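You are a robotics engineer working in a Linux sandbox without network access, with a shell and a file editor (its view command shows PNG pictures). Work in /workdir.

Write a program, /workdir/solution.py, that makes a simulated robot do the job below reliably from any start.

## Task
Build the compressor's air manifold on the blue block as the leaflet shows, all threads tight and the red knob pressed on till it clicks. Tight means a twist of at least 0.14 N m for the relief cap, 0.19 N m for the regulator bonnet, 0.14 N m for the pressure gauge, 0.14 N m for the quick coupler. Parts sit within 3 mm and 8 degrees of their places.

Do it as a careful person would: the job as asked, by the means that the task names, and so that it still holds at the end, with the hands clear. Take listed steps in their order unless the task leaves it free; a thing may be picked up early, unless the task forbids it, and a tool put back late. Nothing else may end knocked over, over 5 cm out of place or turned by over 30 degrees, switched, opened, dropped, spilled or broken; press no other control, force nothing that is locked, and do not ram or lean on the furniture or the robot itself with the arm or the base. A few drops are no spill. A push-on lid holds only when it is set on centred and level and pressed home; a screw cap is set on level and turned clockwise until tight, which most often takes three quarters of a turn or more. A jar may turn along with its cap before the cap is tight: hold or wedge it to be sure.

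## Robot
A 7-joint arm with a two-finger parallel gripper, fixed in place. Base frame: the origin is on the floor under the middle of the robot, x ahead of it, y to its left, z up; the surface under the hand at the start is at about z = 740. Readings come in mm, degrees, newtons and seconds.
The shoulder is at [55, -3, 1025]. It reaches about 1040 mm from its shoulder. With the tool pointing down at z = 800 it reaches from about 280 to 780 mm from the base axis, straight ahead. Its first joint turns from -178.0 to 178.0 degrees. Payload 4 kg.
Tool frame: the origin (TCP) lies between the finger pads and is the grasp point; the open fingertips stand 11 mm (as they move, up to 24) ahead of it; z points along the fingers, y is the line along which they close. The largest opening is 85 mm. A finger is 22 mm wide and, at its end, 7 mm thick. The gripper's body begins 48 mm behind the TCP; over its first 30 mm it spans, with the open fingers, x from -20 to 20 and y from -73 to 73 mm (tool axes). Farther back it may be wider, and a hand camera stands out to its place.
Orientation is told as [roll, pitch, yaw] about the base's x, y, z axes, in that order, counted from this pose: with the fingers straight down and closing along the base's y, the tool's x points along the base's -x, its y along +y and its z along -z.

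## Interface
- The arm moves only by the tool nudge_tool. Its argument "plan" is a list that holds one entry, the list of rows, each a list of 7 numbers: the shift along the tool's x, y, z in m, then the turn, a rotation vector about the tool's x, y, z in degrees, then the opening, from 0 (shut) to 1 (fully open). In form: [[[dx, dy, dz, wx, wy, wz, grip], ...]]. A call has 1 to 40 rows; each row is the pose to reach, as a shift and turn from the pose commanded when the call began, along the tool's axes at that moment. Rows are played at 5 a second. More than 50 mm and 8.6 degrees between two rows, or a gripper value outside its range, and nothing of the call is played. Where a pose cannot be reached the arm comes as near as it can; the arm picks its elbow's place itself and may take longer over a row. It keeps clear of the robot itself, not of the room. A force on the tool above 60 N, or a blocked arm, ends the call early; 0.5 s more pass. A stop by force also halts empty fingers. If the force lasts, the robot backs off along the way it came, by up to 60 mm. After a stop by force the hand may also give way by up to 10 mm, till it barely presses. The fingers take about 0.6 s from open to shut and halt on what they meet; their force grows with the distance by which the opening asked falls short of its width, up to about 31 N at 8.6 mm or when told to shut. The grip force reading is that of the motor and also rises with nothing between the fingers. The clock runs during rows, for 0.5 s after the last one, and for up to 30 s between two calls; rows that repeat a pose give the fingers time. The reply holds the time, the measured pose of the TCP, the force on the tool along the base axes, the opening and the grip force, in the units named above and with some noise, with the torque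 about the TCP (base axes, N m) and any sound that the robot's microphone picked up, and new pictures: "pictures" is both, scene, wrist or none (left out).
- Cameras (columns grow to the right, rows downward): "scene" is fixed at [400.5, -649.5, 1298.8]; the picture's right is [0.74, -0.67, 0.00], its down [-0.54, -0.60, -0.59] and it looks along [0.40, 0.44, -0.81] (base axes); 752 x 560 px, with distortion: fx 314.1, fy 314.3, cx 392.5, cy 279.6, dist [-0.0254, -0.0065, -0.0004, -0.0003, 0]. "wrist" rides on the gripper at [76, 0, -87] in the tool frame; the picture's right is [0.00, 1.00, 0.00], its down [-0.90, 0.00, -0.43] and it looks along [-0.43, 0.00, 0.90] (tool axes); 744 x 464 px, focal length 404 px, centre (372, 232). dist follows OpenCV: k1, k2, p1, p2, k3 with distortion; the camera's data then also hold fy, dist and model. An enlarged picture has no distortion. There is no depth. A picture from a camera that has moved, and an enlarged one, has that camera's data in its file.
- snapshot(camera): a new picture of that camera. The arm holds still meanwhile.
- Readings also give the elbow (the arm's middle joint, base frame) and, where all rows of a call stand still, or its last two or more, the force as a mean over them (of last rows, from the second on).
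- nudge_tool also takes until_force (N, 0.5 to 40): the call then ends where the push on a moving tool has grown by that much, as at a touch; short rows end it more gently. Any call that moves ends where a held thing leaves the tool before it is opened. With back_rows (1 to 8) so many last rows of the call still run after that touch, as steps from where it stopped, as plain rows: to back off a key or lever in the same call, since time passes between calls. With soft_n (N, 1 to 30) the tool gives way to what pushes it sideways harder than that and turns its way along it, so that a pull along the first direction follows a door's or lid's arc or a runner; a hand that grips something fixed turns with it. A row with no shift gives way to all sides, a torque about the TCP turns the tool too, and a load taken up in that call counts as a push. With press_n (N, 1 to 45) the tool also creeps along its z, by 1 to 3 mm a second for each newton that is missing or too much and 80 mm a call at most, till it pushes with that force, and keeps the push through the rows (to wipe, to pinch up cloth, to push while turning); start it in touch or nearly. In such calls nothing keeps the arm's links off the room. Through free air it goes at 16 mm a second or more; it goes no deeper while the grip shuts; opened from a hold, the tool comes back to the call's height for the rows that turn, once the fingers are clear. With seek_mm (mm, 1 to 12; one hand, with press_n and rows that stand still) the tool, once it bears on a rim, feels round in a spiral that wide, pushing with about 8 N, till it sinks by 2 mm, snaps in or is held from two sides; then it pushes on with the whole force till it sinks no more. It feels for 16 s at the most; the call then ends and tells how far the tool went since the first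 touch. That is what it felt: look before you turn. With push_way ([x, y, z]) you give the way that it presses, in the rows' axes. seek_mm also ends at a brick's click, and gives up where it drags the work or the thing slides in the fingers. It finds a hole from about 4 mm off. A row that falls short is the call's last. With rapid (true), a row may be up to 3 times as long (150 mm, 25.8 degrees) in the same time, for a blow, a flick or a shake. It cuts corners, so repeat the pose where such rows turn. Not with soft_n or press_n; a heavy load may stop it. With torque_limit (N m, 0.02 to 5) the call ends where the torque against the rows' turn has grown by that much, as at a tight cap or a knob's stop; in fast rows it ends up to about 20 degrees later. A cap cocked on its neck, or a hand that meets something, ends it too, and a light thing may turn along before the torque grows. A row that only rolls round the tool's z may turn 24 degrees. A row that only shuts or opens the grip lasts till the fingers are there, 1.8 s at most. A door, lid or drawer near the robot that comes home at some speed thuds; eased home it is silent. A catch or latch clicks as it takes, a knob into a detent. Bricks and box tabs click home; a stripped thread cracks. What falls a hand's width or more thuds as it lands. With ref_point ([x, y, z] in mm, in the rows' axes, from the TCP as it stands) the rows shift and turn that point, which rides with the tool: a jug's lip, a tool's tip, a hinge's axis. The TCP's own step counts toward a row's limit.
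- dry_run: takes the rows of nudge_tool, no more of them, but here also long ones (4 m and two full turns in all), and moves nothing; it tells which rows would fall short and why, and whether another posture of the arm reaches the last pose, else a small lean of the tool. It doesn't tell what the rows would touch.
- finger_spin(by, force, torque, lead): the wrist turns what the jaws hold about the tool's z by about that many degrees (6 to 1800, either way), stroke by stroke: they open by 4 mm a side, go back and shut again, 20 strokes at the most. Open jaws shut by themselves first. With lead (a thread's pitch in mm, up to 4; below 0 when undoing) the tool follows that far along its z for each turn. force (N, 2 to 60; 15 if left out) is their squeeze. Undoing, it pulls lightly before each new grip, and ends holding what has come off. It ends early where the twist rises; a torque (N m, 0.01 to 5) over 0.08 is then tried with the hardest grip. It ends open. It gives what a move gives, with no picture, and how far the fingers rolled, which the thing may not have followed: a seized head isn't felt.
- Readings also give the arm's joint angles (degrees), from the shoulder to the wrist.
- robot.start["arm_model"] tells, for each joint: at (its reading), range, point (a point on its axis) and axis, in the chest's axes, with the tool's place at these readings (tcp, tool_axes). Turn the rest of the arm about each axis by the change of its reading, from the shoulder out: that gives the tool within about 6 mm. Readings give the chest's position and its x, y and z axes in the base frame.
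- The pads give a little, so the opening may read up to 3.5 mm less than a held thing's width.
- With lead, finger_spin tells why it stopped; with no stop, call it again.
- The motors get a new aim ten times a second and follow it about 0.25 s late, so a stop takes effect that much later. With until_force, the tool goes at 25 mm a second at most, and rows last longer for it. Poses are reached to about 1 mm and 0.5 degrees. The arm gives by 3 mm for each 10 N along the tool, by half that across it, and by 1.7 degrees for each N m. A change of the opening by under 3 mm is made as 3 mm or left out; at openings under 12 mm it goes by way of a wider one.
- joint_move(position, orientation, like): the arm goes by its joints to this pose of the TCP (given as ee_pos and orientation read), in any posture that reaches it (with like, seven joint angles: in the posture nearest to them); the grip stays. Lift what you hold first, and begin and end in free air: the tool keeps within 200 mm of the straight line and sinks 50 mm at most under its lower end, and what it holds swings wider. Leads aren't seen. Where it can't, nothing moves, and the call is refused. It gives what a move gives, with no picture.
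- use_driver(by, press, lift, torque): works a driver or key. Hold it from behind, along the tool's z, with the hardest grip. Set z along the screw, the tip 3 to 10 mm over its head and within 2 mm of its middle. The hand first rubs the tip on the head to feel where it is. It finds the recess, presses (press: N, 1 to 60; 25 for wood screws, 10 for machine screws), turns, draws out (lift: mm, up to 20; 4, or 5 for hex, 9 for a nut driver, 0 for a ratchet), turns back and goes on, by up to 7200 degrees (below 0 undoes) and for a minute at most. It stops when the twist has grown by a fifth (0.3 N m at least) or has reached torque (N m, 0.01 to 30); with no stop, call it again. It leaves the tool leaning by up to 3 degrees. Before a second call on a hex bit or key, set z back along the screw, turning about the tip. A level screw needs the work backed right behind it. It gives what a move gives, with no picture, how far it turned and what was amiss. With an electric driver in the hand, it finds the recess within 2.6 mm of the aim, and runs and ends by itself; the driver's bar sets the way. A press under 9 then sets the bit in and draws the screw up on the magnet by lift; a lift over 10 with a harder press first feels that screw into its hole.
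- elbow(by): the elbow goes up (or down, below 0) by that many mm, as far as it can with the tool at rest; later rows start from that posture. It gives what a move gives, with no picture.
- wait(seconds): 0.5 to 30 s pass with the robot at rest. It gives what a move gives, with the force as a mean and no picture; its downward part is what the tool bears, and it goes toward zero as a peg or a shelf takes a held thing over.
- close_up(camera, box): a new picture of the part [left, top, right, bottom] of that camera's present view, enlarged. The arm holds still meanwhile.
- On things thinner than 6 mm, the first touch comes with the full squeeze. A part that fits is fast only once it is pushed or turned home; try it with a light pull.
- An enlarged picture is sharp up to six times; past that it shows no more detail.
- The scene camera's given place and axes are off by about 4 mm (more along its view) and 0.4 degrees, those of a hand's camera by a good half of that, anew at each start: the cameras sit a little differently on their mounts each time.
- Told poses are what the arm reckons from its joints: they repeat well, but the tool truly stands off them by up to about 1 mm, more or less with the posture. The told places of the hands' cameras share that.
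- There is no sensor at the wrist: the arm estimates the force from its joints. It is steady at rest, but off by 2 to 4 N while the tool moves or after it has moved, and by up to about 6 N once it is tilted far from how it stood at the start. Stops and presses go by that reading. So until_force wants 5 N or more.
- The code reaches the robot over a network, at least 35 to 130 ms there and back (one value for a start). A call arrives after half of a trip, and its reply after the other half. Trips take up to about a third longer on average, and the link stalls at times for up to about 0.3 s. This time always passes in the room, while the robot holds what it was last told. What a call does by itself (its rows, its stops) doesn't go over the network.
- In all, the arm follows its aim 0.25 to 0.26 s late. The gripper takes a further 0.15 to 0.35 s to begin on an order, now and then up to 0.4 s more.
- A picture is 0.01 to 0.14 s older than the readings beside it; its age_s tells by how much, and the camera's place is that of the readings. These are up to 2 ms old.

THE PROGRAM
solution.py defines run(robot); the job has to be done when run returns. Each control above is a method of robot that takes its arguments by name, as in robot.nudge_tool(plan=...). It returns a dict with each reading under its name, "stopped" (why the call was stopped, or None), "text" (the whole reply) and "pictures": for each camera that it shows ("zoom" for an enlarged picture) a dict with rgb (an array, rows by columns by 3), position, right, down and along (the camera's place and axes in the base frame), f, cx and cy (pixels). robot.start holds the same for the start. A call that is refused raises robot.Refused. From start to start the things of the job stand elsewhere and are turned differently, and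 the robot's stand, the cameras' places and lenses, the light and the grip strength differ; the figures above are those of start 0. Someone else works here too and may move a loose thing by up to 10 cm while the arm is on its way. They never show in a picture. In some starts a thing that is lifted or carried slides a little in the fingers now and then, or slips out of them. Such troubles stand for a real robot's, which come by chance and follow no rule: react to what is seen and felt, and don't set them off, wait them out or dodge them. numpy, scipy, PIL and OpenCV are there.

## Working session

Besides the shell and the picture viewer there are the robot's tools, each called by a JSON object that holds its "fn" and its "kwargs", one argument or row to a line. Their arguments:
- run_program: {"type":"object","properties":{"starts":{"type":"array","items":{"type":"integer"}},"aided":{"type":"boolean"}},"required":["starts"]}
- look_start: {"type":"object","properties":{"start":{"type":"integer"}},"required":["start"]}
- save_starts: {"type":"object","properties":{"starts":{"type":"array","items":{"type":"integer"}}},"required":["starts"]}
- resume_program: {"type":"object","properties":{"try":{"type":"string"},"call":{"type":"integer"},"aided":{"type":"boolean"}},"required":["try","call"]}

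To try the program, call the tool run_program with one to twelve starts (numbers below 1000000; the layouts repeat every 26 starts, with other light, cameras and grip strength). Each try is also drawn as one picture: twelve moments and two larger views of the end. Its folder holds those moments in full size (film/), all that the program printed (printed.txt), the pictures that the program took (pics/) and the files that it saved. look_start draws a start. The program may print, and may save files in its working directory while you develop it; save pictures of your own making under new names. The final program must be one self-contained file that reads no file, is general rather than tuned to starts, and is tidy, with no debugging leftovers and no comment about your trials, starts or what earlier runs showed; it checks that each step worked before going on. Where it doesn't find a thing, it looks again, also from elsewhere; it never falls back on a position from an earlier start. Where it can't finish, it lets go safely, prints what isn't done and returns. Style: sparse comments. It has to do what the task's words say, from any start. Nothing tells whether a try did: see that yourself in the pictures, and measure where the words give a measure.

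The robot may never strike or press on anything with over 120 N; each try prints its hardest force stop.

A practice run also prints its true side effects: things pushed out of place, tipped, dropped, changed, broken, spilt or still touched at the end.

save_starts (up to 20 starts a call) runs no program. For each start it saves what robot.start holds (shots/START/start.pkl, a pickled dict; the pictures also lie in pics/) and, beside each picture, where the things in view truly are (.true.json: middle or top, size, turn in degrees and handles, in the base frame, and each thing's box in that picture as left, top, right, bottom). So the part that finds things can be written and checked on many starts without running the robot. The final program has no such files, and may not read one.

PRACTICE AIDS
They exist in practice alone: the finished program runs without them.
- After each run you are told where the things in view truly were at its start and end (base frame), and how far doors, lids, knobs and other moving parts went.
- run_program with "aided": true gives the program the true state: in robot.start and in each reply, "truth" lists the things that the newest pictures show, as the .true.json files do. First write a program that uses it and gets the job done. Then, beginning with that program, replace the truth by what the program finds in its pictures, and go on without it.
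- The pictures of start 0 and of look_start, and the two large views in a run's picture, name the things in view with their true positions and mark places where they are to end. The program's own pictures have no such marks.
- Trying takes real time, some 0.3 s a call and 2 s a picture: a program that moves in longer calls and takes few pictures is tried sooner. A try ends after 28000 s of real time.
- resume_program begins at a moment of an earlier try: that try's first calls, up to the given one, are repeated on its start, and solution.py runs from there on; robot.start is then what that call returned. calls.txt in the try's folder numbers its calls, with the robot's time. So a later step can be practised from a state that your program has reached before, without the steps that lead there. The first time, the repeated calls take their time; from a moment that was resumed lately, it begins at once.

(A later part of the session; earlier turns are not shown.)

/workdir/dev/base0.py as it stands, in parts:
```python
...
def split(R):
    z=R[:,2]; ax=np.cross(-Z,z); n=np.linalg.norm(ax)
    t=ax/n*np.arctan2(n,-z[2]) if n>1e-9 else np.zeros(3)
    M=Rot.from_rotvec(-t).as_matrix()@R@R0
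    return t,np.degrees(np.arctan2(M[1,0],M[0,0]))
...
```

```bash
cd /workdir && python3 - <<'EOF'
import glob,os,cv2,numpy as np
tiles=[]
for d in sorted(glob.glob('runs/043_start*')+glob.glob('runs/044_start*')):
    assert os.path.getsize(d+'/printed.txt')==0
    ps=sorted(glob.glob(d+'/pics/*.png'),key=lambda p:int(os.path.basename(p).split('_')[0]))
    n=[int(os.path.basename(p).split('_')[0]) for p in ps]
    gaps=[i for i in range(len(n)-1) if n[i+1]-n[i]>45]
    row=[]
    for g in gaps[:2]:
        after=[p for p in ps[:g+1] if 'wrist' in p][-1]
        im=cv2.imread(ps[g-1]); im=cv2.resize(im[:, 140:604],(160,160),interpolation=cv2.INTER_AREA); row.append(im)
    t=np.hstack(row); cv2.putText(t,d[-3:],(2,14),0,0.5,(0,255,255),1); tiles.append(np.pad(t,((0,3),(0,6),(0,0))))
cv2.imwrite('/tmp/a.png',np.vstack([np.hstack(tiles[i:i+4]) for i in range(0,24,4)]))
EOF
cmp solution.py final_043.py && echo same
```

```text
same
```

View /tmp/a.png

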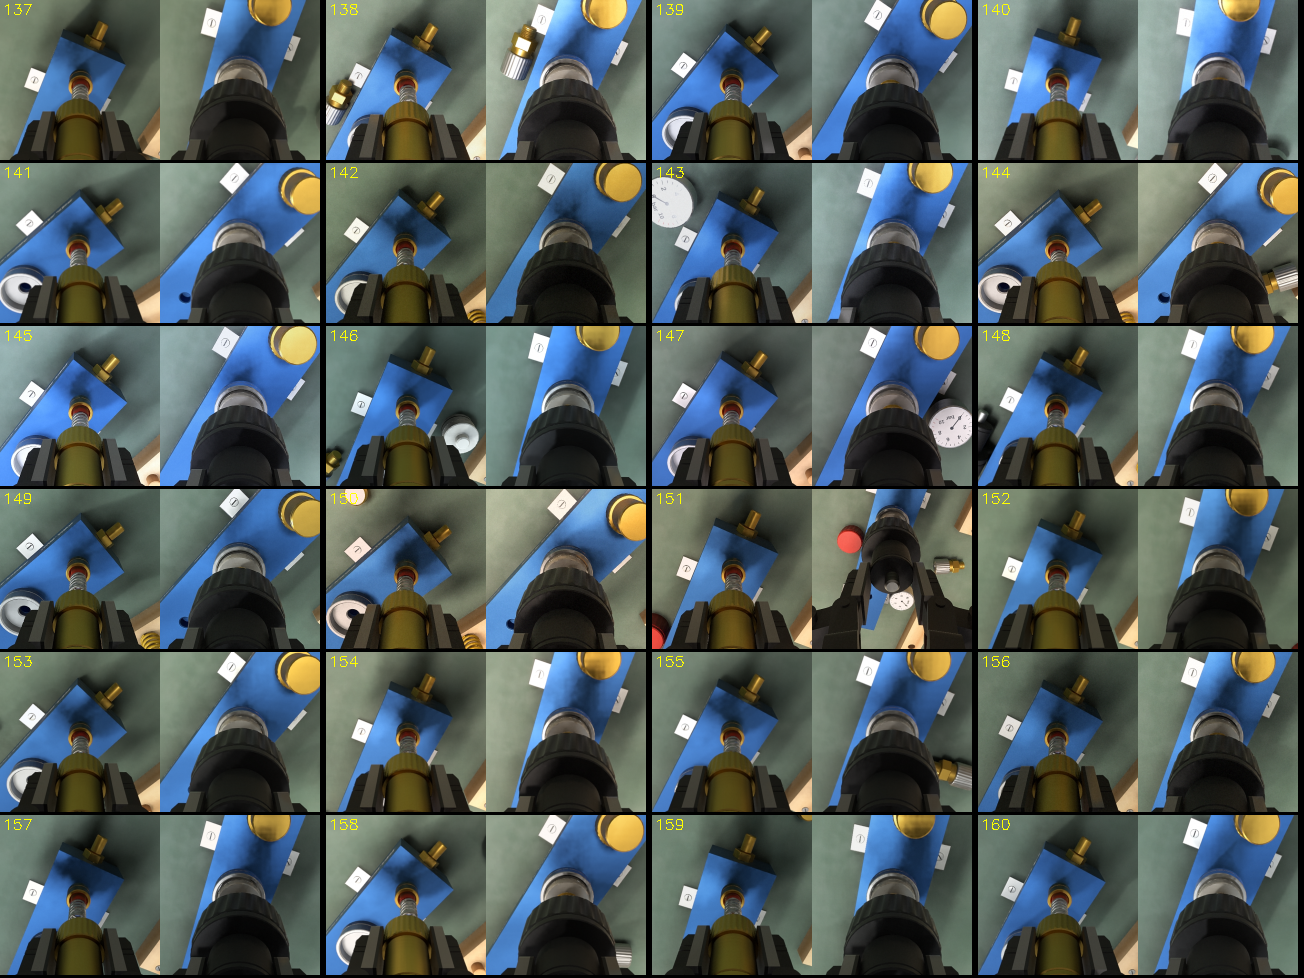

